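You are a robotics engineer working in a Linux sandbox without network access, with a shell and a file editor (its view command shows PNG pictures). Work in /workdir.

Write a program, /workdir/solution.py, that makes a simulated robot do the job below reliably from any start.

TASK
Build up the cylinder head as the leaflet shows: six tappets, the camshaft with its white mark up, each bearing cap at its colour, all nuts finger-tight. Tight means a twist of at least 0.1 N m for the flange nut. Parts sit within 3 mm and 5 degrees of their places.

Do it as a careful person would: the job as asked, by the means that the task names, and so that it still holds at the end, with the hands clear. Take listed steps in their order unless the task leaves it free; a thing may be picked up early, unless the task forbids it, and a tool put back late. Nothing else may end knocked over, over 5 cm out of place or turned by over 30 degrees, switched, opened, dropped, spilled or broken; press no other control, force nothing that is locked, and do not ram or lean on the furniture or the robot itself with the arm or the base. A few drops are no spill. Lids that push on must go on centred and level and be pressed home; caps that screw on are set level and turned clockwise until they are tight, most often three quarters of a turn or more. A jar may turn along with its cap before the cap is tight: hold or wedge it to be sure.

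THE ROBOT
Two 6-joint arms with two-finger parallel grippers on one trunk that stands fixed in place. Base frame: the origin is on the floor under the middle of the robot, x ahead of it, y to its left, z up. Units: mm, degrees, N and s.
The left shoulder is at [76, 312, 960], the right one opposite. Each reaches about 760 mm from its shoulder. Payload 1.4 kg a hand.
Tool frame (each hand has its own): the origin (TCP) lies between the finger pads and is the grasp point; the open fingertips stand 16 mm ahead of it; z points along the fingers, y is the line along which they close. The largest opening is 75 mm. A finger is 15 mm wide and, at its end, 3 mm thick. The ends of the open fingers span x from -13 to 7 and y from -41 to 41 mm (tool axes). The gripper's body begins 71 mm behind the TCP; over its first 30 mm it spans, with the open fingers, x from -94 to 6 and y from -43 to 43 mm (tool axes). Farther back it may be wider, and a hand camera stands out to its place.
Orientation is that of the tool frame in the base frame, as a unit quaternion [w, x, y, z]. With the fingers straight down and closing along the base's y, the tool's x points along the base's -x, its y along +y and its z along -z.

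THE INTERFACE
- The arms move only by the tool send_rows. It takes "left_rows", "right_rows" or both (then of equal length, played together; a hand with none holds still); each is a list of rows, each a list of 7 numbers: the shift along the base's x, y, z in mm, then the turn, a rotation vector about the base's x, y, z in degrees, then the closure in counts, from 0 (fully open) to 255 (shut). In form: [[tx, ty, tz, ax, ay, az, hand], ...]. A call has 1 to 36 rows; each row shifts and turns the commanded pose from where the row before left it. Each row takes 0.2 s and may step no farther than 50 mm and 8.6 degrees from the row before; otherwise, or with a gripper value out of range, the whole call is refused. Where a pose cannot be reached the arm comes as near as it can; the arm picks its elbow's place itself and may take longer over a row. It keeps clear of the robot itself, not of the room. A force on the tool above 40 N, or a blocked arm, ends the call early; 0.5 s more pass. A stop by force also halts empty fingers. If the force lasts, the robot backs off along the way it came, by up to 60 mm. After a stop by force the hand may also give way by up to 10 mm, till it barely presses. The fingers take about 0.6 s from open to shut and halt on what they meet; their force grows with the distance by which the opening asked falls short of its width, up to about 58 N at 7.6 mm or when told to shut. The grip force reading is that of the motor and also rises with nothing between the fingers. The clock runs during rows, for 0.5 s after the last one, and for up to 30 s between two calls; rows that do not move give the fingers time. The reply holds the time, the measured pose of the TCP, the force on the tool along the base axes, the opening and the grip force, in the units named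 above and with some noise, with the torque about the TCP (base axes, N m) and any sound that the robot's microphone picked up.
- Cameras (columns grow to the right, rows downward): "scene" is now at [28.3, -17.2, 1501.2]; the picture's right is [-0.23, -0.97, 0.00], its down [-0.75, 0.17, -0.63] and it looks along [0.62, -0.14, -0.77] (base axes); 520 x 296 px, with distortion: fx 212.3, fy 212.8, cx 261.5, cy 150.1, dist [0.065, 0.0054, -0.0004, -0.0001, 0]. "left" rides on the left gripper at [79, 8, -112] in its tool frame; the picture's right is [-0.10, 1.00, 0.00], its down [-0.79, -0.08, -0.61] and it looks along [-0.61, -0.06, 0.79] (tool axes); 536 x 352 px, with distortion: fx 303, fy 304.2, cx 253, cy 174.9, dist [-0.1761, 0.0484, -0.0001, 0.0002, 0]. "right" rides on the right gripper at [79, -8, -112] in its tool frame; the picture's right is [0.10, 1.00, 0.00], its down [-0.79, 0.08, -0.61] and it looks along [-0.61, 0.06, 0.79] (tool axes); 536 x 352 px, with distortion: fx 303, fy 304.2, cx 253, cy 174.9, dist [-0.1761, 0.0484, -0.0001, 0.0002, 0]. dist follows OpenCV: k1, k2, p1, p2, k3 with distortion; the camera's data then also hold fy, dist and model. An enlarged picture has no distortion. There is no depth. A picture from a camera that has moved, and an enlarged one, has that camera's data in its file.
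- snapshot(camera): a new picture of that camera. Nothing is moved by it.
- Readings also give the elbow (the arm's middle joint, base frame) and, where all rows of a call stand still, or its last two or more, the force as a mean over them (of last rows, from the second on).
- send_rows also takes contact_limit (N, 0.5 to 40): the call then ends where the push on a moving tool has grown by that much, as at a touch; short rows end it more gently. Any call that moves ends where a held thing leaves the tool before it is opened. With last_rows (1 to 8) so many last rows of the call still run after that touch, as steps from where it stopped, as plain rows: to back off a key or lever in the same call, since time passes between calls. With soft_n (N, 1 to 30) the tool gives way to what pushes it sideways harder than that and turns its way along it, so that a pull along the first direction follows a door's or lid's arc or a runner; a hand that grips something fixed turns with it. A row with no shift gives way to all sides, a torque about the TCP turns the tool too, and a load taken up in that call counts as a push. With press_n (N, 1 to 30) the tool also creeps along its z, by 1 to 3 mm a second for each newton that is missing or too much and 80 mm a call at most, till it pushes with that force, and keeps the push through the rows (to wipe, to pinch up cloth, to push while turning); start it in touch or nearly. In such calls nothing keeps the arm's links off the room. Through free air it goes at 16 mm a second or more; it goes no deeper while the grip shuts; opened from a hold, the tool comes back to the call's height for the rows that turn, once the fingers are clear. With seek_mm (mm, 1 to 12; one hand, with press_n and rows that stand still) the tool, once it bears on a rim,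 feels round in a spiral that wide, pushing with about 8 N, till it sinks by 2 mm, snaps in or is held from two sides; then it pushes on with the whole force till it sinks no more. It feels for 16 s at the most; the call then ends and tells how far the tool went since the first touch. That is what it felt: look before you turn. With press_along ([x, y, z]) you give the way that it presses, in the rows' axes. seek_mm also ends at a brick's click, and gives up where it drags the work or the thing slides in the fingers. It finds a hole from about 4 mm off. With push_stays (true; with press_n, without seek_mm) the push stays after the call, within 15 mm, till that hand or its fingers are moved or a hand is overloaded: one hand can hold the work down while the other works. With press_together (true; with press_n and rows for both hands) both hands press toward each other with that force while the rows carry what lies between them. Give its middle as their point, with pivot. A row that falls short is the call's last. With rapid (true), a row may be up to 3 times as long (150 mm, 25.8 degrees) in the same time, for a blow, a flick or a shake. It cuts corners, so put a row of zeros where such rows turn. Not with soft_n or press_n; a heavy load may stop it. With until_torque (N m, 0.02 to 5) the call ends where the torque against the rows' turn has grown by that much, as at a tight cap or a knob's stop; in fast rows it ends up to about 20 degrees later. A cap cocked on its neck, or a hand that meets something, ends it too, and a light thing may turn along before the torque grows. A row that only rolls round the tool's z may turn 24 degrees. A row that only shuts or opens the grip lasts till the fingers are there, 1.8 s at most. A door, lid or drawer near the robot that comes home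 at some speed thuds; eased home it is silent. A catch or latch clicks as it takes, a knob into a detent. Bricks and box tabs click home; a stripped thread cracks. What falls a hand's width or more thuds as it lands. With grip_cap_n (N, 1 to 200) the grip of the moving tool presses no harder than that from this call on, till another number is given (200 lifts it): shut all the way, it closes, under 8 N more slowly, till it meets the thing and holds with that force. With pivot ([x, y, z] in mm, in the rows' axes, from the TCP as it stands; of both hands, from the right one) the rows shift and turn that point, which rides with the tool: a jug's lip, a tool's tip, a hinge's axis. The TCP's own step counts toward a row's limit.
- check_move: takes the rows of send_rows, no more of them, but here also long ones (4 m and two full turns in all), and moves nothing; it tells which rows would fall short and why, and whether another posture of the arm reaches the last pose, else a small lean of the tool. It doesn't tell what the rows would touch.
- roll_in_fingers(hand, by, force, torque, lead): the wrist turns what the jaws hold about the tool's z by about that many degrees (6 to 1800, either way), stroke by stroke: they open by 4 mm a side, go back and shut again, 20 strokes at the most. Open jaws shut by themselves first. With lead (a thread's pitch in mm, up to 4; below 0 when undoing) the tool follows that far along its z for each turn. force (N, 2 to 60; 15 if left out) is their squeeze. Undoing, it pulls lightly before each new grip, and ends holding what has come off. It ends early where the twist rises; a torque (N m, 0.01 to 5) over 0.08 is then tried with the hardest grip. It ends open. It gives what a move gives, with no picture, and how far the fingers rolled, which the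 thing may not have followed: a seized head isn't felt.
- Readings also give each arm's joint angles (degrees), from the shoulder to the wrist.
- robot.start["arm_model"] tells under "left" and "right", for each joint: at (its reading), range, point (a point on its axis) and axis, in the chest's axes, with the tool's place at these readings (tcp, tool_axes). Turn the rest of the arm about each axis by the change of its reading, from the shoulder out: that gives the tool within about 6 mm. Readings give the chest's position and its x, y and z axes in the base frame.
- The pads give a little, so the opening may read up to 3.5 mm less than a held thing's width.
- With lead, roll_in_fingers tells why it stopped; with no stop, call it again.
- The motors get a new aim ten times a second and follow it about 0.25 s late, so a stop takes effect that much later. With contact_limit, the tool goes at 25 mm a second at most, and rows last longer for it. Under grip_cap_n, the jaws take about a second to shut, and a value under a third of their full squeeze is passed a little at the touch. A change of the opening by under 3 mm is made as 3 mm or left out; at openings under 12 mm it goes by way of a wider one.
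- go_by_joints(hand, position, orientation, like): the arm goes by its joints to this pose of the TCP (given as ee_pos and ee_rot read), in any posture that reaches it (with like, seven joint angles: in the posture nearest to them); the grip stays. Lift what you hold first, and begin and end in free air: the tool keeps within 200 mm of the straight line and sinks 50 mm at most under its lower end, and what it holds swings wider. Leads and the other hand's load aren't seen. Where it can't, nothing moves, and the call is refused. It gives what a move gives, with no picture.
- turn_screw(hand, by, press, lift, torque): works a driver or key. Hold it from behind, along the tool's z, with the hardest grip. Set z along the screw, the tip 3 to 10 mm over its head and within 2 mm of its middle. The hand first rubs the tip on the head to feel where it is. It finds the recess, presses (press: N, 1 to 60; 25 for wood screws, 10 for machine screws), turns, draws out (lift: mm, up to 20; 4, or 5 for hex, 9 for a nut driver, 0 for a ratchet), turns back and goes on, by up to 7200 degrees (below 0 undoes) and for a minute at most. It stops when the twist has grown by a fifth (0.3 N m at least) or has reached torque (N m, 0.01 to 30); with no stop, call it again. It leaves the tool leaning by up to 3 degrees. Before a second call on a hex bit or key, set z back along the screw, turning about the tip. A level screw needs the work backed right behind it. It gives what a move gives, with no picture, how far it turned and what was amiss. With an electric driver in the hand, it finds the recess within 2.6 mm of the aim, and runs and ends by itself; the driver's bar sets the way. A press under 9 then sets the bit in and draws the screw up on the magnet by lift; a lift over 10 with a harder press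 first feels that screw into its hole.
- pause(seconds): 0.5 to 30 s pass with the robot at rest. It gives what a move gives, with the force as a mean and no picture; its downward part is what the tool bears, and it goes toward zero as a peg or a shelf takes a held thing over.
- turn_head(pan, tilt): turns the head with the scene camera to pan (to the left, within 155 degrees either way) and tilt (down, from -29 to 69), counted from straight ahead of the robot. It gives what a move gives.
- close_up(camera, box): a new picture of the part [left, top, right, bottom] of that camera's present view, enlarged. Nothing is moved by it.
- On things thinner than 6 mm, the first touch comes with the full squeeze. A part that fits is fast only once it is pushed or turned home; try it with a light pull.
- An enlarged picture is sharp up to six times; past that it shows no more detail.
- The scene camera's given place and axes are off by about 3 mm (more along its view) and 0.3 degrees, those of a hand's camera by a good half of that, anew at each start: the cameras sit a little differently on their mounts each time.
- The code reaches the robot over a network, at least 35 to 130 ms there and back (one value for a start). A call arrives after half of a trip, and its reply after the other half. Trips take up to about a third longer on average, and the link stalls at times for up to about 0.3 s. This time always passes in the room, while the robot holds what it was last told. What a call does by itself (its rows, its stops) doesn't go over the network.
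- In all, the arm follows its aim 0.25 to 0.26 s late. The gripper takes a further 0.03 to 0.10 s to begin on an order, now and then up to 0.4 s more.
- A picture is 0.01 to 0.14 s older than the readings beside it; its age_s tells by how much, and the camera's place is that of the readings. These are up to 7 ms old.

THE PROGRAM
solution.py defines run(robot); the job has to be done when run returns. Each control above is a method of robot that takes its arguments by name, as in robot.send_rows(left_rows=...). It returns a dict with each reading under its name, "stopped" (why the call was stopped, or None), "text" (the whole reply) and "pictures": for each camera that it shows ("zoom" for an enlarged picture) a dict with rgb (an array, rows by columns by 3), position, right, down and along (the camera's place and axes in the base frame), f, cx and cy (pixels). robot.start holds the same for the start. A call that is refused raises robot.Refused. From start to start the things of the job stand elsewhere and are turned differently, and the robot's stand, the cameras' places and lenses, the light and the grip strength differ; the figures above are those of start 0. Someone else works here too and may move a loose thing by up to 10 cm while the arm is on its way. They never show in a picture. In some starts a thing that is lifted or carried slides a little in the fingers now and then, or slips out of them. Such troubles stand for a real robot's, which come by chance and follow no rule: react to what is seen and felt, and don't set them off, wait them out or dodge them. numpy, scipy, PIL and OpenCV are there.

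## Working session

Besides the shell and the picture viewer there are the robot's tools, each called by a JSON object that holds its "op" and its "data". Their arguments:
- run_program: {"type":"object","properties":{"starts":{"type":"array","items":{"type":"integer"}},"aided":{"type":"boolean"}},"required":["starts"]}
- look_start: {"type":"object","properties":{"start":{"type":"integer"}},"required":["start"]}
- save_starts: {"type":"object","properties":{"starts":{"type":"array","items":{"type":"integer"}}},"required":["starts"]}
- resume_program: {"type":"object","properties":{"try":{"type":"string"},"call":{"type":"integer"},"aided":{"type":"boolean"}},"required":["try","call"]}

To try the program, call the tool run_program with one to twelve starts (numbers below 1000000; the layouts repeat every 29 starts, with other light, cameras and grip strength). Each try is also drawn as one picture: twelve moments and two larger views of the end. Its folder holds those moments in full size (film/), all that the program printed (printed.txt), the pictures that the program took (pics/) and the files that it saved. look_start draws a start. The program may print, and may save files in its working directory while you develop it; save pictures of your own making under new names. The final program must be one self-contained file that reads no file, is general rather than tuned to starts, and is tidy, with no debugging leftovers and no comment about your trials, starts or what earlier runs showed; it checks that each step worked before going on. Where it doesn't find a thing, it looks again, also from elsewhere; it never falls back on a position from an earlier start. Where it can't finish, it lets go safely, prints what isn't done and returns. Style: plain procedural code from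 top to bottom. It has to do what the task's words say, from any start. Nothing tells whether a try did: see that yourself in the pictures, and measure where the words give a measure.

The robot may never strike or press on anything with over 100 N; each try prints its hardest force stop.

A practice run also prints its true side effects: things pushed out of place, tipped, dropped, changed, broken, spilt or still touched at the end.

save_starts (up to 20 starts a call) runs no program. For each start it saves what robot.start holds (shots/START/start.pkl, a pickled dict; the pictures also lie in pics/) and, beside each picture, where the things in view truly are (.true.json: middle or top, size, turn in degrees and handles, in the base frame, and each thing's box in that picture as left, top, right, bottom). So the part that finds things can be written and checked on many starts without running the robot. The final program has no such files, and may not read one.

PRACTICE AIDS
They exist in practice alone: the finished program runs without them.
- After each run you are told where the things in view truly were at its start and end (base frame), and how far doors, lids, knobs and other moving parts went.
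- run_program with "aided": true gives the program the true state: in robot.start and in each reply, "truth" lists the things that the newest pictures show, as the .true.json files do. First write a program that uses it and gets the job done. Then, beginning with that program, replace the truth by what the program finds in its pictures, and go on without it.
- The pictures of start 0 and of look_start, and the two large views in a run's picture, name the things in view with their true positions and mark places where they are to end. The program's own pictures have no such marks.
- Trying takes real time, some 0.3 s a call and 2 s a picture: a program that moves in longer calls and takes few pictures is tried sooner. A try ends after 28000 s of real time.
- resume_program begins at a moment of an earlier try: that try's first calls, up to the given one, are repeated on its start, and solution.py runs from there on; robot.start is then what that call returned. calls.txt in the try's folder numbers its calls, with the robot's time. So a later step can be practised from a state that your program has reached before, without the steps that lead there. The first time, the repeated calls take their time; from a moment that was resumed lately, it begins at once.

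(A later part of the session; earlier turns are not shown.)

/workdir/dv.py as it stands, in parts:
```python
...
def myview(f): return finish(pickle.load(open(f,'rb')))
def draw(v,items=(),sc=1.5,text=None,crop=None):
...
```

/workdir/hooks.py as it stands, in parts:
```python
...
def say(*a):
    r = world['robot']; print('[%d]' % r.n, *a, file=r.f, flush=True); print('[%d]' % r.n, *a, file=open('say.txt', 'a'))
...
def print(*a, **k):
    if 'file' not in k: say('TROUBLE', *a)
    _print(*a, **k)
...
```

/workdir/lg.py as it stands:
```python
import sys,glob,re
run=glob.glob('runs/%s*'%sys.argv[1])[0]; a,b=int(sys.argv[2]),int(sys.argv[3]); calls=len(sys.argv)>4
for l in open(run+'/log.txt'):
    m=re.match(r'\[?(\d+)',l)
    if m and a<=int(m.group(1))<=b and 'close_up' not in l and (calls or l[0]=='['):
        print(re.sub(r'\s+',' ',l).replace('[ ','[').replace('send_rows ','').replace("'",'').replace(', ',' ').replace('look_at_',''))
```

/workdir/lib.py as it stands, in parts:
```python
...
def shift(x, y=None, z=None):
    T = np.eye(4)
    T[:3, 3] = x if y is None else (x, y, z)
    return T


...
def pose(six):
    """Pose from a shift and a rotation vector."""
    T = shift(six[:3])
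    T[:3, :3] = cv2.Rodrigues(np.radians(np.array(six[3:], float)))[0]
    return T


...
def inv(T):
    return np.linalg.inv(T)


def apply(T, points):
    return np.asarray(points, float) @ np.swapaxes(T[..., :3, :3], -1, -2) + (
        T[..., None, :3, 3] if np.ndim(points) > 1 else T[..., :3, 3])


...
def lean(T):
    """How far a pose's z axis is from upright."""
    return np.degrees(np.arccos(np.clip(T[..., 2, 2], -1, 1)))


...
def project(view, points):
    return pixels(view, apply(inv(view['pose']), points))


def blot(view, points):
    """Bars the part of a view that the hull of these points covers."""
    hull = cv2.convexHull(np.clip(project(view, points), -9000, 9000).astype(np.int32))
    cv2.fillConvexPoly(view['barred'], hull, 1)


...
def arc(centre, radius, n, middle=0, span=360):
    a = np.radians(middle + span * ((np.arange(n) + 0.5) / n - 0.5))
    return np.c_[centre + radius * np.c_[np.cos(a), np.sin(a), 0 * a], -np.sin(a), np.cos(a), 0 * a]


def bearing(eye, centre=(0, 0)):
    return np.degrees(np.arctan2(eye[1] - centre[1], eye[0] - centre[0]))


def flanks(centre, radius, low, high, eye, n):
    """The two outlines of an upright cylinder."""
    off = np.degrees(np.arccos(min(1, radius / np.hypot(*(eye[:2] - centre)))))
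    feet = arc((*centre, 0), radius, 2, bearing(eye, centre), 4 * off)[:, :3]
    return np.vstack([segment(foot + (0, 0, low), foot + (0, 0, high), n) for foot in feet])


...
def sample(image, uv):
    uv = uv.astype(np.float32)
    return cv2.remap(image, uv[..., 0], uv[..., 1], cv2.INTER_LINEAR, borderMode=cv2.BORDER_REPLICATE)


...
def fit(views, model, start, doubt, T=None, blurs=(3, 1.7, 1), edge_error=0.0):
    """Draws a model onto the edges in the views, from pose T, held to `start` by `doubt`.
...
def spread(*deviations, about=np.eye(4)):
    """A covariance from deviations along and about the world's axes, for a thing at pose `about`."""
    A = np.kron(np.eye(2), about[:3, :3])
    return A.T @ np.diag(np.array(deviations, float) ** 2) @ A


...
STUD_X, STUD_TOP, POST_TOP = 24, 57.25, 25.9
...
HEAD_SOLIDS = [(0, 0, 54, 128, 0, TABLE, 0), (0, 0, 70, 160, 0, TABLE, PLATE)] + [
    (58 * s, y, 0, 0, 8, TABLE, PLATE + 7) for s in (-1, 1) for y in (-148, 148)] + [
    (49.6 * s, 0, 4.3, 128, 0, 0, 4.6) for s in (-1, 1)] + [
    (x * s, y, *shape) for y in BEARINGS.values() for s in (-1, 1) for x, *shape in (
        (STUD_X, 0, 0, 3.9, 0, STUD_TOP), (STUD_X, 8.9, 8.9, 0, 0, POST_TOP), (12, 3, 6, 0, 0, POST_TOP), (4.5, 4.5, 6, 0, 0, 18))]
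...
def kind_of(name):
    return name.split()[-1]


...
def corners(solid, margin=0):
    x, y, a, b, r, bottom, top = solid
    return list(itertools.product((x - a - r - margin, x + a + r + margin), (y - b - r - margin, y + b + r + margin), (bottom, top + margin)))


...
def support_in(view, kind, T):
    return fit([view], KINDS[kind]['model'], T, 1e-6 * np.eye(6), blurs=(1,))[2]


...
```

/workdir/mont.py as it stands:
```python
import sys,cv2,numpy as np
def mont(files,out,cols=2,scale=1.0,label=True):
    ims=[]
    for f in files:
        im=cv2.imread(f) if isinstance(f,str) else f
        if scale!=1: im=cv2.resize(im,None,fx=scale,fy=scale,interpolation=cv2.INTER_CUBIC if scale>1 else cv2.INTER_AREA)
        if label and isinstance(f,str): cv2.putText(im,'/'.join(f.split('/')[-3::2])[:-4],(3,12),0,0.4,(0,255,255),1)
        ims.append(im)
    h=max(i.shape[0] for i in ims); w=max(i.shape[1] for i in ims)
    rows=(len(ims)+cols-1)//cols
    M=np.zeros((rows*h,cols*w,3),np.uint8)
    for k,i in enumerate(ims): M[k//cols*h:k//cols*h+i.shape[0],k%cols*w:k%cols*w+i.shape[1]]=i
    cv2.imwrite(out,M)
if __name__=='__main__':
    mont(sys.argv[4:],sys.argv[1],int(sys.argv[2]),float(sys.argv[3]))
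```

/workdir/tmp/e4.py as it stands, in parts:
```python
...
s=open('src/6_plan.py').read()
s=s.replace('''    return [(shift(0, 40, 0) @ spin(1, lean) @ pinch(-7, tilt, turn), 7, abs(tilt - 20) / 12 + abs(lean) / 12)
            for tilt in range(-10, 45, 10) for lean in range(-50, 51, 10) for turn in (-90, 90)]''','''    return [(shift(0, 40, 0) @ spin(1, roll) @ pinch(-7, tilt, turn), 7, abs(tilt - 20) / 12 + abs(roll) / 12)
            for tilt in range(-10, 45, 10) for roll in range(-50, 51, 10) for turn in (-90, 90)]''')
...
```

View /workdir/tmp/a.png

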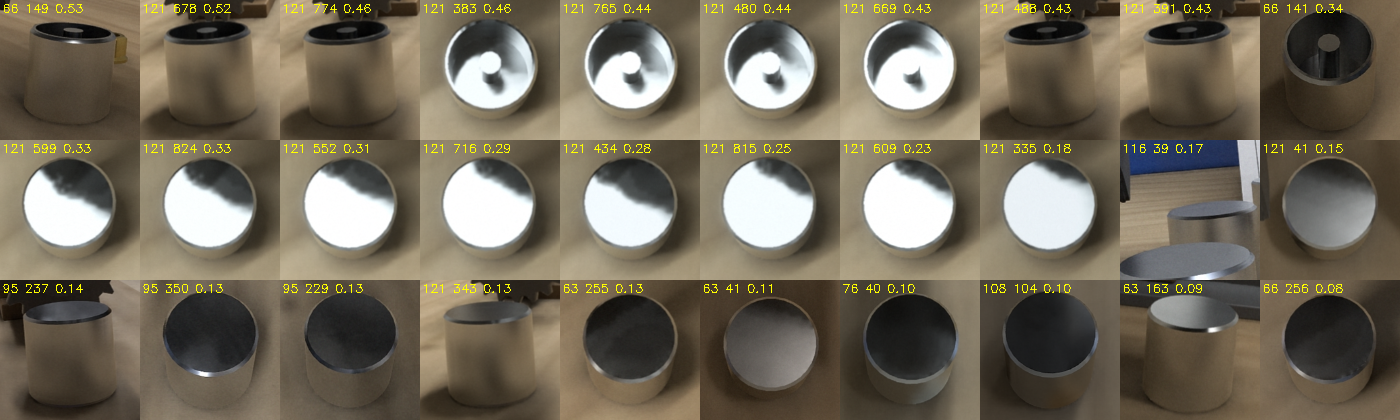

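```bash
cd /workdir && cat > tmp/ef2.py <<'EOF'
from dv import *
import re,os
S=[]
for run in sorted(glob.glob('runs/03[1235]_*')):
    name=''; fresh=False
    for l in open(run+'/say.txt'):
        if ' route ' in l: name=l.split()[3] if len(l.split())>3 else ''; fresh=True
        m=re.match(r'\[(\d+)\] look_at (\w+) ([\d.]+) \[([^\]]*)\] lean (\d+)',l)
        if m and name=='tappet' and fresh:
            fresh=False
            f=run+'/my/%04d.pkl'%int(m[1])
            if 20<int(m[5])<160 or not os.path.exists(f): continue
            v=myview(f); T=shift(np.array(m[4].split(),float)-(0,0,12))
            T=fit([v],tappet_model,T,spread(1,1,1,2,2,.01),blurs=(2,1.3,1))[0]
            S.append(((run.split('start')[1],m[1]),v,T))
H=[s for s in S if s[0] in [('66','149'),('121','678'),('121','383'),('121','765'),('121','391'),('66','141')]]
def ring(v,T,r,z): return fit([v],lambda eye:arc((0,0,z),r,24),T,1e-6*np.eye(6),blurs=(1,))[2]
for z in (24,23,22,21,20,19,18,17,16): print(z,np.array([np.mean([ring(v,T,r,z) for _,v,T in H]) for r in (2,2.5,3,3.5,4,10,10.5,11,11.5)]))
pickle.dump([(k,{a:b for a,b in v.items() if a in('f','centre','pose','camera')},T) for k,v,T in S],open('tmp/ef.pkl','wb'))
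def score(v,T):
    return fit([v],lambda eye:np.vstack([arc((0,0,ZZ),3,24),arc((0,0,24),11,24)]),T,spread(.3,.3,.3,1,1,.01),blurs=(1.5,1))[2]
import sys
if len(sys.argv)>1:
    ZZ=float(sys.argv[1]); R=sorted([(round(score(v,T),2),k) for k,v,T in S],reverse=True); print(R[:18])
EOF
C=700 ./py tmp/ef2.py 21
```

```text
24 [0.06 0.19 0.58 0.43 0.3  0.08 0.12 0.26 0.47]
23 [0.22 0.19 0.34 0.25 0.18 0.18 0.2  0.2  0.26]
22 [0.16 0.21 0.28 0.33 0.23 0.21 0.25 0.23 0.26]
21 [0.27 0.32 0.28 0.31 0.2  0.16 0.13 0.13 0.2 ]
20 [0.21 0.3  0.25 0.26 0.23 0.15 0.13 0.11 0.15]
19 [0.11 0.16 0.16 0.18 0.19 0.14 0.15 0.1  0.15]
18 [0.1  0.09 0.1  0.07 0.11 0.1  0.1  0.08 0.13]
17 [0.13 0.07 0.11 0.08 0.09 0.06 0.07 0.05 0.14]
16 [0.12 0.06 0.1  0.08 0.09 0.06 0.05 0.04 0.1 ]
[(np.float64(0.65), ('66', '149')), (np.float64(0.61), ('116', '39')), (np.float64(0.57), ('121', '678')), (np.float64(0.53), ('121', '391')), (np.float64(0.52), ('121', '774')), (np.float64(0.51), ('121', '488')), (np.float64(0.47), ('116', '79')), (np.float64(0.45), ('121', '383')), (np.float64(0.44), ('121', '765')), (np.float64(0.42), ('121', '480')), (np.float64(0.41), ('116', '59')), (np.float64(0.37), ('95', '358')), (np.float64(0.34), ('95', '329')), (np.float64(0.33), ('95', '237')), (np.float64(0.32), ('121', '819')), (np.float64(0.32), ('121', '557')), (np.float64(0.32), ('116', '242')), (np.float64(0.31), ('138', '159'))]
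```

```bash
cd /workdir && sed -i '/^H=\[/,$d' tmp/ef2.py && cat >> tmp/ef2.py <<'EOF'
def feats(v,T):
    sh=lambda r,n=24: np.log(sample(v['rgb'],project(v,apply(T,arc((0,0,24),r,n)[:,:3]))[None])[0].mean(1)+.03)
    a=np.abs(sh(1.5)-sh(5))
    d=np.array([sh(r) for r in np.arange(1,10.1,1)]); d=d-sh(0.5).mean()
    b=np.abs((d[:,:12]+d[:,12:])/2)[4:]
    return np.median(a),np.mean(np.minimum(a,.3)),np.mean(b),np.median(b),np.abs(np.mean(d[4:])),np.abs(np.mean(d[4:6]))
hol=[('66','149'),('121','678'),('121','383'),('121','765'),('121','391'),('66','141'),('121','774'),('121','480'),('121','669'),('121','488')]
F=[(k,feats(v,T)) for k,v,T in S if apply(inv(T),v['pose'][:3,3])[2]-24>.25*np.linalg.norm(apply(inv(T),v['pose'][:3,3]))]
for j in range(6):
    print(j,'hollow',np.sort([f[j] for k,f in F if k in hol]),'closed',np.sort([f[j] for k,f in F if k not in hol])[-6:])
EOF
C=700 ./py tmp/ef2.py
```

```text
0 hollow [0.04 0.75 0.81 0.86 0.91] closed [0.09 0.09 0.1  0.11 0.12 0.15]
1 hollow [0.14 0.2  0.22 0.23 0.29] closed [0.12 0.13 0.13 0.13 0.14 0.15]
2 hollow [0.54 0.66 0.71 0.73 0.76] closed [0.15 0.18 0.32 0.48 0.49 0.55]
3 hollow [0.66 0.7  0.71 0.76 0.78] closed [0.12 0.15 0.33 0.57 0.59 0.67]
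4 hollow [0.54 0.66 0.71 0.73 0.76] closed [0.15 0.18 0.32 0.47 0.48 0.55]
5 hollow [0.48 0.72 0.78 0.8  0.82] closed [0.09 0.1  0.21 0.39 0.39 0.48]
```

```bash
cd /workdir && cat > tmp/cs.py <<'EOF'
import glob,re
for run in sorted(glob.glob('runs/03[1235]_*')):
    name='';out=[];last=''
    for l in open(run+'/say.txt'):
        if ' STEP ' in l: name=l.split()[2]
        if name!='camshaft': continue
        w=l.split()
        if w[1]=='route' and '=====' in l: out.append('|'+('R' if 'right' in l else 'L'))
        if w[1] in('land','work_in'): last=w[1][0]
        if w[1]=='look_at_work' and last:
            v=[float(x) for x in re.findall(r'\[([^\]]*)\]',l)[1].split()]; out.append('%s(%.1f %.0f %.0f)'%(last,v[1],v[2],v[3])); last=''
        if w[1]=='newly_at' and 'None' not in l: v=[float(x) for x in re.findall(r'\[([^\]]*)\]',l)[1].split()]; out.append('=z%.0f r%.0f'%(v[2],v[4]))
    if out: print(run[5:8],run.split('start')[1],' '.join(out))
EOF
C=330 ./py tmp/cs.py
```

```text
031 60 |R l(0.7 37 -0) w(-0.8 32 -1) w(-0.8 26 0) =z26 r0
031 62 |L l(-0.2 36 0) w(-0.8 26 -0) =z26 r-0
031 70 |R l(1.0 34 -1) w(0.4 26 0) =z26 r-1
033 100 |R l(0.6 31 -0) w(-0.5 26 0) =z26 r0
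033 107 |R l(0.2 34 0) w(-0.2 26 0) =z25 r0
033 115 |R l(-0.6 33 -0) w(-0.4 26 0) =z26 r0
033 95 |R l(-0.2 30 -0) w(0.5 26 0) =z26 r-1
035 116 |R l(0.3 36 -0) w(0.2 28 -0) =z26 r-0
035 121 |L l(-0.5 33 -0) w(-0.6 26 0) =z26 r-0
035 122 |L l(0.6 32 -0) w(-0.7 26 -0) =z26 r-0
035 129 |R l(0.4 35 -3) w(2.0 32 -3) w(0.3 33 -4) l(0.8 36 -2) w(4.7 33 -2) w(5.8 33 -2) l(1.1 38 0) w(4.2 36 0) w(0.6 34 -2) |L l(-0.8 39 -1) w(-3.9 32 -3) w(-0.4 30 -2) =z33 r12 |R =z32 r7 |L =z32 r6 |L l(-3.5 39 -1) w(-4.3 37 -2) w(-1.5 31 -2) l(-1.2 37 -1) w(-0.4 37 -1) w(0.1 36 -2) l(-2.1 38 -1) w(-4.6 36 -1) w(-0.1 26 -0) 
035 131 |R l(0.1 35 -0) w(0.5 26 0) =z26 r-2
035 132 |R l(-0.1 33 -0) w(0.4 26 0) =z26 r0
035 137 |L l(0.2 30 -1) w(-0.7 26 -0) =z26 r-1
035 138 |L l(-1.2 40 -0) w(-0.6 26 -0) =z26 r-0
```

```bash
cd /workdir && grep newly_at runs/035_start129/say.txt | head -8 | sed 's/  */ /g'; cat tmp/v.py; ls runs/035_start129/my | awk '$1>"0305" && $1<"0430"' | tr '\n' ' ' | sed 's/.pkl//g'
```

```text
[68] newly_at [ -0.21 99.59 -10.21 -2.08 -3.48 0. ]
[99] newly_at [ 0. 59.37 -12.12 -0.54 -0.17 0. ]
[132] newly_at [ -0.08 20.23 -13.19 0.1 -0.7 -0. ]
[164] newly_at [ -0.15 -20.29 -10.48 -0.04 -2.8 -0. ]
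[215] newly_at [ -0.15 -60.17 -12.5 -0.35 -0.5 -0. ]
[259] newly_at [ -0.03 -99.09 -10.43 -2.75 -3.53 -0. ]
[376] newly_at None
[426] newly_at [ 1.31 0.04 33. -3.85 12.14 0.09]
from dv import *
import sys
run=glob.glob('runs/%s*'%sys.argv[1])[0]; ns=[int(a) for a in sys.argv[3:]]; cols=int(sys.argv[2])
have=sorted(int(f[-8:-4]) for f in glob.glob(run+'/my/*.pkl'))
ns=[min(have,key=lambda k:abs(k-n)) for n in ns]
mont([draw(myview(run+"/my/%04d.pkl"%n),(),min(1.3,3/cols),n) for n in ns],'tmp/a.png',cols)
0306 0307 0309 0310 0312 0313 0315 0316 0318 0319 0324 0325 0330 0331 0336 0337 0339 0340 0342 0343 0345 0346 0348 0349 0351 0352 0354 0355 0357 0358 0360 0361 0366 0367 0376 0377 0378 0379 0380 0381 0382 0383 0387 0388 0390 0391 0395 0396 0400 0401 0403 0404 0409 0410 0412 0413 0415 0416 0418 0419 0426 0429 
```

```bash
cd /workdir && ./py tmp/v.py 035_start129 3 315 316 345 415 426 376; python3 -c "
import cv2;print(cv2.imread('/workdir/tmp/a.png').shape)"
```

```text
(702, 1608, 3)
```

View /workdir/tmp/a.png

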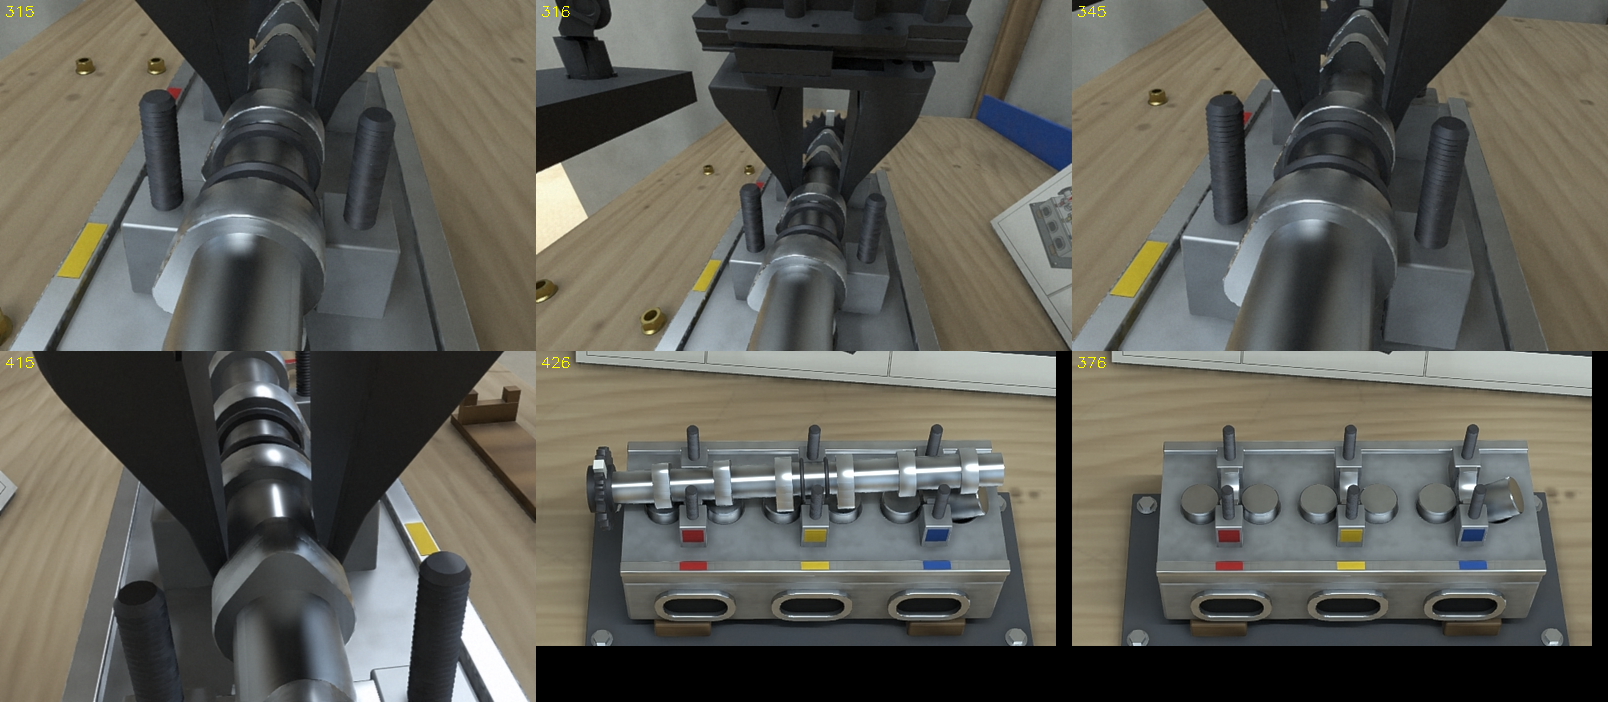

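```bash
cd /workdir && N=60 C=130 ./py lg.py 035_start129 228 262 | grep -v "nudge\|] sight"; cat > tmp/x.py <<'EOF'
from dv import *
run='runs/035_start129'; have=sorted(int(f[-8:-4]) for f in glob.glob(run+'/my/*.pkl'))
ims=[]
for n in have:
    if n>255:
        v=myview(run+'/my/%04d.pkl'%n)
        if v['camera']=='scene' and v['f']>1000 and n<640:
            uv=project(v,np.array([0,-95,5.])); im=cv2.resize(cv2.getRectSubPix((v['rgb'][:,:,::-1]*255).astype('u1'),(110,110),tuple(map(float,uv))),(260,260),interpolation=cv2.INTER_CUBIC); cv2.putText(im,str(n),(4,16),0,.5,(0,255,255),1); ims.append(im)
ims=ims[:2]+ims[-3:]
hand=[cv2.resize(draw(myview(run+'/my/%04d.pkl'%n),(),1,n),(433,284)) for n in [k for k in have if 240<k<256][-3:]]
cv2.imwrite('tmp/a.png',np.vstack([np.hstack(hand),np.hstack(ims)[:,:1299]]))
EOF
./py tmp/x.py
```

```text
[231] load 0.58 [15.28 -0.32 21.77] 
[232] work 0.52 [-1.16 -99.36 32.65 -0.78 0.6 -0. ] 
[234] load 0.52 [14.95 0.12 22.22] 
[235] work 0.51 [0.08 -99.65 15.49 0.2 0.59 0. ] 
[239] settle 6.34 [1.07 -98.63 13.57 6.3 -1.67 -0.11] 
[240] load 0.58 [14.71 0.23 22.34] 
[240] work 0.37 [0.94 -98.41 13.71 6.82 -1.17 -0.09] 
[244] settle 6.65 [2.12 -99.24 10.44 15.14 -1.2 -0.28] 
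[245] load 0.55 [14.25 0.06 22.62] 
[245] work 0.41 [2.34 -98.69 11.08 18.01 -1.09 -0.35] 
[249] settle 5.47 [3.65 -100.6 10.26 12.39 -2.87 -0.45] 
[250] load 0.59 [13.51 0. 23.2 ] 
[250] work 0.34 [3.6 -99.72 10.6 14.87 -2.55 -0.54] 
[251] land [1.76 -104.56 -8.72 15.16 -0.61 -0.27] [1.68 3.52 1.19 -2. 2.58 -0.59] 
[252] load 0.13 [13.51 0. 23.2 ] 
[252] work 0.37 [1.76 -104.56 -8.72 15.16 -0.61 -0.27] 
[254] let_go 
[259] newly_at [-0.03 -99.09 -10.43 -2.75 -3.53 -0. ] 
```

View /workdir/tmp/a.png

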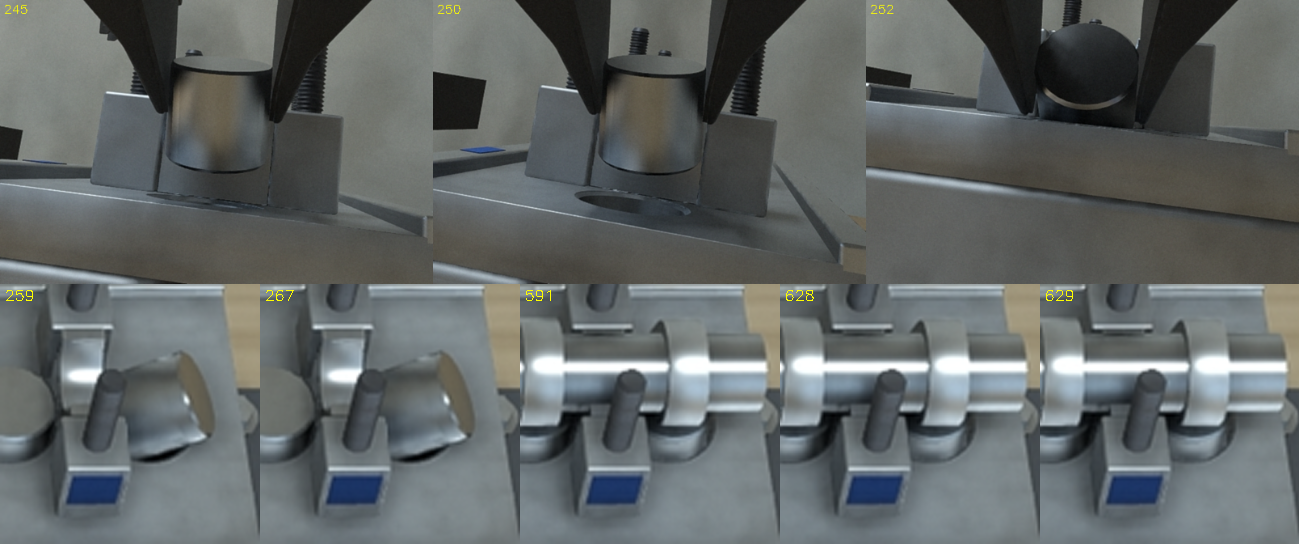

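```bash
cd /workdir && cat > tmp/na.py <<'EOF'
from dv import *
import re,os
R={}; Ld={}
for run in sorted(glob.glob('runs/03[135]_*')):
    name=''
    for l in open(run+'/say.txt'):
        w=l.split()
        if w[1]=='STEP': name=' '.join(w[2:4]) if 'cap' in l else w[2]; n0=int(w[0][1:-1]); before=None
        if w[1]=='look_at_load': Ld.setdefault(kind_of(name),[]).append(float(w[2]))
        if w[1]=='newly_at' and 'None' not in l:
            n=int(w[0][1:-1]); T=pose(np.array(re.findall(r'\[([^\]]*)\]',l)[1].split(),float)); k=kind_of(name)
            try: a=myview(run+'/my/%04d.pkl'%n); b=myview(run+'/my/%04d.pkl'%(n0+1))
            except Exception as e: continue
            s=support_in(a,k,T); R.setdefault(k,[]).append((round(float(s),2),round(float(s-support_in(b,k,T)),2),run.split('start')[1],n,round(float(T[2,3]),1),round(float(lean(T)))))
for k,r in R.items():
    print(k,len(r),'median',np.median([x[:2] for x in r],0)); print('  ',*sorted(r)[:7]); print('  ',*sorted(r,key=lambda x:x[1])[:5])
for k,r in Ld.items(): print(k,len(r),np.percentile(r,(0.5,1,2,5,10,50)))
EOF
C=330 ./py tmp/na.py
```

```text
tappet 138 median [0.47 0.29]
   (0.34, 0.14, '129', 259, -10.4, 4) (0.35, 0.15, '137', 97, -11.9, 2) (0.36, 0.17, '62', 67, -11.7, 2) (0.39, 0.18, '108', 68, -11.8, 2) (0.39, 0.22, '131', 367, -12.2, 2) (0.39, 0.25, '137', 258, -12.1, 1) (0.4, 0.18, '107', 209, -10.5, 2)
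   (0.34, 0.14, '129', 259, -10.4, 4) (0.35, 0.15, '137', 97, -11.9, 2) (0.41, 0.16, '107', 314, -11.9, 2) (0.36, 0.17, '62', 67, -11.7, 2) (0.4, 0.18, '107', 209, -10.5, 2)
camshaft 18 median [0.64 0.51]
   (0.47, 0.37, '129', 445, 31.7, 7) (0.47, 0.37, '129', 455, 31.7, 7) (0.59, 0.47, '137', 371, 25.7, 1) (0.6, 0.48, '62', 303, 26.2, 0) (0.6, 0.49, '100', 322, 26.0, 0) (0.61, 0.5, '129', 426, 33.0, 13) (0.61, 0.5, '60', 348, 26.3, 0)
   (0.47, 0.37, '129', 445, 31.7, 7) (0.47, 0.37, '129', 455, 31.7, 7) (0.59, 0.47, '137', 371, 25.7, 1) (0.6, 0.48, '62', 303, 26.2, 0) (0.6, 0.49, '100', 322, 26.0, 0)
cap 42 median [0.58 0.3 ]
   (0.53, 0.25, '62', 395, 26.6, 1) (0.53, 0.27, '70', 701, 26.4, 1) (0.54, 0.25, '137', 518, 27.4, 2) (0.54, 0.28, '70', 625, 26.3, 1) (0.54, 0.3, '137', 458, 26.7, 1) (0.55, 0.27, '116', 622, 26.5, 2) (0.55, 0.27, '95', 606, 26.2, 1)
   (0.53, 0.25, '62', 395, 26.6, 1) (0.54, 0.25, '137', 518, 27.4, 2) (0.59, 0.26, '107', 443, 28.0, 1) (0.61, 0.26, '116', 582, 26.9, 1) (0.62, 0.26, '132', 400, 26.2, 2)
nut 144 median [0.6  0.32]
   (0.52, 0.23, '137', 662, 45.1, 1) (0.53, 0.24, '137', 769, 44.3, 1) (0.54, 0.22, '131', 1071, 44.7, 1) (0.54, 0.22, '60', 1186, 44.7, 1) (0.54, 0.29, '131', 740, 51.2, 1) (0.54, 0.38, '137', 594, 51.0, 2) (0.55, 0.18, '121', 1342, 43.9, 3)
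   (0.55, 0.18, '121', 1342, 43.9, 3) (0.58, 0.19, '70', 913, 44.3, 2) (0.56, 0.21, '60', 679, 44.6, 1) (0.58, 0.21, '115', 1169, 44.3, 0) (0.6, 0.21, '95', 1333, 44.4, 1)
tappet 1081 [0.14 0.21 0.27 0.38 0.47 0.58]
camshaft 142 [0.35 0.36 0.36 0.37 0.42 0.49]
cap 273 [0.44 0.48 0.5  0.52 0.53 0.58]
nut 438 [0.21 0.24 0.51 0.54 0.56 0.64]
```

```bash
cd /workdir && cat > tmp/na2.py <<'EOF'
from dv import *
import re,os
R=[];N=[]
def model_at(place):
    def m(eye):
        near=bearing(eye)
        return np.vstack([arc((0, 0, 23.3), 12.95, 12, near, 140),arc((0, 0, 24), 12.2, 48, near),flanks((0, 0), 12.95, 14, 22, eye, 4)])
    return m
def masked(v):
    v=dict(v,barred=0*v['barred'])
    for s in HEAD_SOLIDS:
        if s[0]==-STUD_X: blot(v,corners(s,.7))
    return v
def best(v,place):
    return max([fit([v],model_at(place),shift(*place,z),spread(.5,.5,2,2,4,1)) for z in (-11.6,-9.6,-7.6)],key=lambda r:r[2])
for run in sorted(glob.glob('runs/03[135]_*')):
    name=''
    for l in open(run+'/say.txt'):
        w=l.split()
        if w[1]=='STEP': name=w[2]; n0=int(w[0][1:-1]); place=(0,int(w[4][:-1])) if name=='tappet' else 0
        if w[1]=='newly_at' and 'None' not in l and name=='tappet':
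            n=int(w[0][1:-1]); T=pose(np.array(re.findall(r'\[([^\]]*)\]',l)[1].split(),float))
            if T[2,3]>-8: continue
            try: a=masked(myview(run+'/my/%04d.pkl'%n)); b=masked(myview(run+'/my/%04d.pkl'%(n0+1)))
            except Exception as e: continue
            T,_,s=best(a,place); R.append((round(float(s),2),run.split('start')[1],n,round(float(T[2,3]),1),round(float(lean(T))))); N.append(best(b,place)[2])
print(*sorted(R)[:10]); print(np.median([r[0] for r in R]),np.percentile([r[3] for r in R],(0,5,50,95,100)),np.sort(N)[-8:])
EOF
C=400 ./py tmp/na2.py
```

```text
(0.39, '129', 259, -13.2, 2) (0.48, '137', 258, -11.7, 1) (0.49, '62', 67, -11.9, 2) (0.5, '107', 209, -10.7, 2) (0.5, '137', 139, -11.8, 1) (0.5, '137', 321, -12.9, 1) (0.51, '129', 164, -10.1, 3) (0.51, '137', 97, -12.4, 2) (0.51, '137', 186, -12.8, 2) (0.51, '60', 110, -11.6, 2)
0.55 [-13.4  -12.97 -11.95 -10.53  -9.9 ] [0.57 0.57 0.59 0.59 0.6  0.61 0.62 0.63]
```

```bash
cd /workdir && cat > tmp/ls.py <<'EOF'
import glob,re,numpy as np
P=[];A=[]
for run in sorted(glob.glob('runs/03[135]_*')):
    name='';L=[l.split() for l in open(run+'/say.txt')]; out=[]; s=None
    for i,w in enumerate(L):
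        if w[1]=='STEP': name=w[2]
        if w[1]=='settle': s=float(w[2])
        if w[1]=='set_fingers' and s is not None and L[i-1][1]=='settle': P.append(s)
        if w[1]=='land': A.append(s)
        if w[1]=='look_at_load' and float(w[2])<0.33:
            prev=[x[1] for x in L[max(0,i-3):i] if x[1] not in('sight','lead','nudge')]
            out.append('%s%s:%s:%s'%(name[0],w[0],w[2],prev[-1][:6] if prev else ''))
    if out: print(run.split('start')[1],len(out),*out[:9])
print('pick settle',np.percentile(P,(50,70,80,90,95,99)).round(1),'align',np.percentile(A,(50,70,80,90,95,99)).round(1))
EOF
C=260 ./py tmp/ls.py; cat tmp/r.py; cat tmp/feas.py | head -30; cat ed.py
```

```text
70 17 t[192]:0.28:settle t[197]:0.32:settle t[199]:0.31:land t[262]:0.24:look_a t[268]:0.14:settle t[273]:0.14:settle t[278]:0.13:settle t[280]:0.13:land t[282]:0.28:work_i
109 1 t[162]:0.2:work_i
63 3 t[95]:0.26:work_i t[130]:0.24:work_i t[187]:0.22:work_i
116 4 t[143]:0.27:work_i t[266]:0.27:land t[268]:0.25:work_i t[335]:0.27:work_i
121 2 t[173]:0.32:work_i t[223]:0.21:work_i
122 1 t[101]:0.28:work_i
129 1 t[252]:0.13:land
131 7 t[152]:0.27:work_i n[1258]:0.12:set_fi n[1263]:0.21:attitu n[1266]:0.18:look_a n[1271]:0.22:settle n[1273]:0.22:land n[1275]:0.28:work_i
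137 1 t[58]:0.09:set_fi
138 1 t[235]:0.27:work_i
pick settle [0.8 1.  1.  1.4 1.7 3. ] align [0.8 0.9 1.  1.3 1.9 5.8]
from tmp.feas import *
only=os.environ.get('K')
for s in map(int,sys.argv[1:]):
    setup(s); t0=time.time(); out=''
    for kind,places in (('tappet',[(0,y) for y in BORES]),('camshaft',[(0,0)]),('cap',[(0,80),(0,0),(0,-80)]),('nut',[(x,y) for y in (0,80,-80) for x in (24,-24)])):
      out+=' '+kind[:3]+':'
      for pl in places:
        m=shift(*pl,KINDS[kind]['mouth']); o=' '
        ps=[p for p in world['parts'] if p['kind']==kind and p['state']=='loose']
        if only and kind not in only:
            if ps: ps[0].update(state='fitted',pose=shift(*pl,KINDS[kind]['seat']),place=pl)
            continue
        for k in range(2):
          if not ps: o+='none'; break
          hid=[p for p in ps if p['pose'][0,3]>95 and abs(p['pose'][1,3])<100 or (kind=='tappet' and p.get('moved'))]; ps=hid or ps
          r=route(ps,m)
          if not r: r=rescue(ps); o+='R'+(str(round(any_grip(r[1],r[0],r[0]['pose'])[0])) if r else '')
          if r: p,h,turn,g,spot=r; spot=spot[0] if spot else None
          else: o+='FAIL%s'%[(*p['pose'][:2,3].round().tolist(),round(heading(p['pose']))) for p in ps]; p=ps[0]; p.update(pose=free_spots(p)[0],moved=True) if kind!='camshaft' else 0; continue
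          o+='%s%d'%(h[0],tilt_of(g))
          if spot is None:
            arms[h].update(part=p,held=inv(g)); T,sink=attitude_for(h,m); arms[h]['part']=None
            c=grip_costs(h,p,m,'fit',[(g,sink,0)])[0][0]
            o+='@%d'%heading(T)+('s%d'%sink if sink!=SINKS[kind][0][0] else '')+('(%d q%d)'%(c,joints_for(h,T@g)[2]) if c>8 else '')
            p.update(state='fitted',pose=shift(*pl,KINDS[kind]['seat']),place=pl); break
          p.update(pose=spot,moved=True)
        if kind=='nut' and p['state']=='fitted':
            try: r=stroke_for(p); o+='/%d'%(r[2]-r[3])
            except Trouble as e: o+='/FAIL'
        out+=o
    print(s,HEADS[s],out,'%.0fs'%(time.time()-t0),flush=True)
from dv import *
import time,sys,os
HEADS=[(625,-50),(525,-100),(475,0),(525,0),(525,50),(575,0),(575,0),(525,-100),(475,-50),(475,-50),(475,0),(475,-150),(525,0),(475,-50),(475,-50),(575,-50),(475,-50),(525,-100),(475,0),(525,-50),(425,-100),(525,100),(525,0),(525,-100),(475,-50),(475,-50),(525,-100),(525,50),(475,-150)]
HID={8:(105,61),13:(126,67),20:(110,34),21:(102,76)}
def startview(s):
    p=pickle.load(open(f'/workdir/shots/{s}/start.pkl','rb'))['pictures']['scene']
    K=np.array([[p['f'],0,p['cx']],[0,p['fy'],p['cy']],[0,0,1]]); K2=np.array([[2*p['f'],0,2*p['cx']],[0,2*p['f'],2*p['cy']],[0,0,1]])
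    m=cv2.initUndistortRectifyMap(K,np.array(p['dist']),None,K2,(1040,592),cv2.CV_32FC1)
    return finish(dict(camera='scene',f=2*p['f'],centre=K2[:2,2],rgb=cv2.remap(np.asarray(p['rgb']),*m,cv2.INTER_CUBIC),pose=world['base']@camera_in_base(p)))
LF=pickle.load(open('tmp/lf.pkl','rb')) if os.path.exists('tmp/lf.pkl') else {}
def setup(s):
    world.update(base=shift(-HEADS[s][0],-HEADS[s][1],-829),parts=[],misses=[],failures=[])
    world['fixtures']={'robot':(world['base'],ROBOT_SOLIDS)}
    if s not in LF:
        lib.take=lambda *a:startview(s); find_leaflet(); LF[s]=world['fixtures'].get('leaflet'); pickle.dump(LF,open('tmp/lf.pkl','wb'))
    world['fixtures']['leaflet']=LF[s] or (shift(170,0,TABLE),LEAFLET_SOLIDS)
    for h,a in arms.items(): a.update(errors=ERROR_MEAN*0,load=0,part=None,mount=shift(79,0,-112))
    for t in truths(s):
        k=[k for k in ('camshaft','tappet','nut','cap') if k in t['name']]
        if k:
            k=k[0]; p=apply(world['base'],t['centre']); world['parts'].append(dict(kind=k,name=k,state='loose',pose=shift(p[0],p[1],TABLE+35*(k=='camshaft'))@spin(2,t['yaw']+{'cap':90,'camshaft':90}.get(k,0))@shift(0,-14*(k=='camshaft'),0)))
            if k=='camshaft': world['fixtures']['cradle']=(shift(*world['parts'][-1]['pose'][:2,3],TABLE)@spin(2,t['yaw']+90),CRADLE_SOLIDS)
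    if sum(p['kind']=='tappet' for p in world['parts'])<6: world['parts'].append(dict(kind='tappet',name='tappet',state='loose',pose=shift(*HID.get(s,(110,55)),TABLE)))
def tilt_of(T): return round(np.degrees(np.arctan2(-T[2,0],-T[2,2])))
if __name__=='__main__':
    for s in range(29):
        setup(s); print(s,HEADS[s],LF[s] and six(LF[s][0])[[0,1,5]].round(),[sum(k in t['name'] for t in truths(s)) for k in KINDS],end=' | ')
        if s%4==3: print()
import re
def sub(f,a,b):
    f='/workdir/'+f; s=open(f).read(); assert s.count(a)==1,(f,a,s.count(a)); open(f,'w').write(s.replace(a,b))
def func(f,name,new):
    f='/workdir/'+f; s=open(f).read(); i=s.index('def %s('%name); m=re.compile(r'\n\n\n(?=\S)|\n*\Z').search(s,i)
    open(f,'w').write(s[:i]+new.strip('\n')+s[m.start():] if new else s[:i]+s[m.end():])
```

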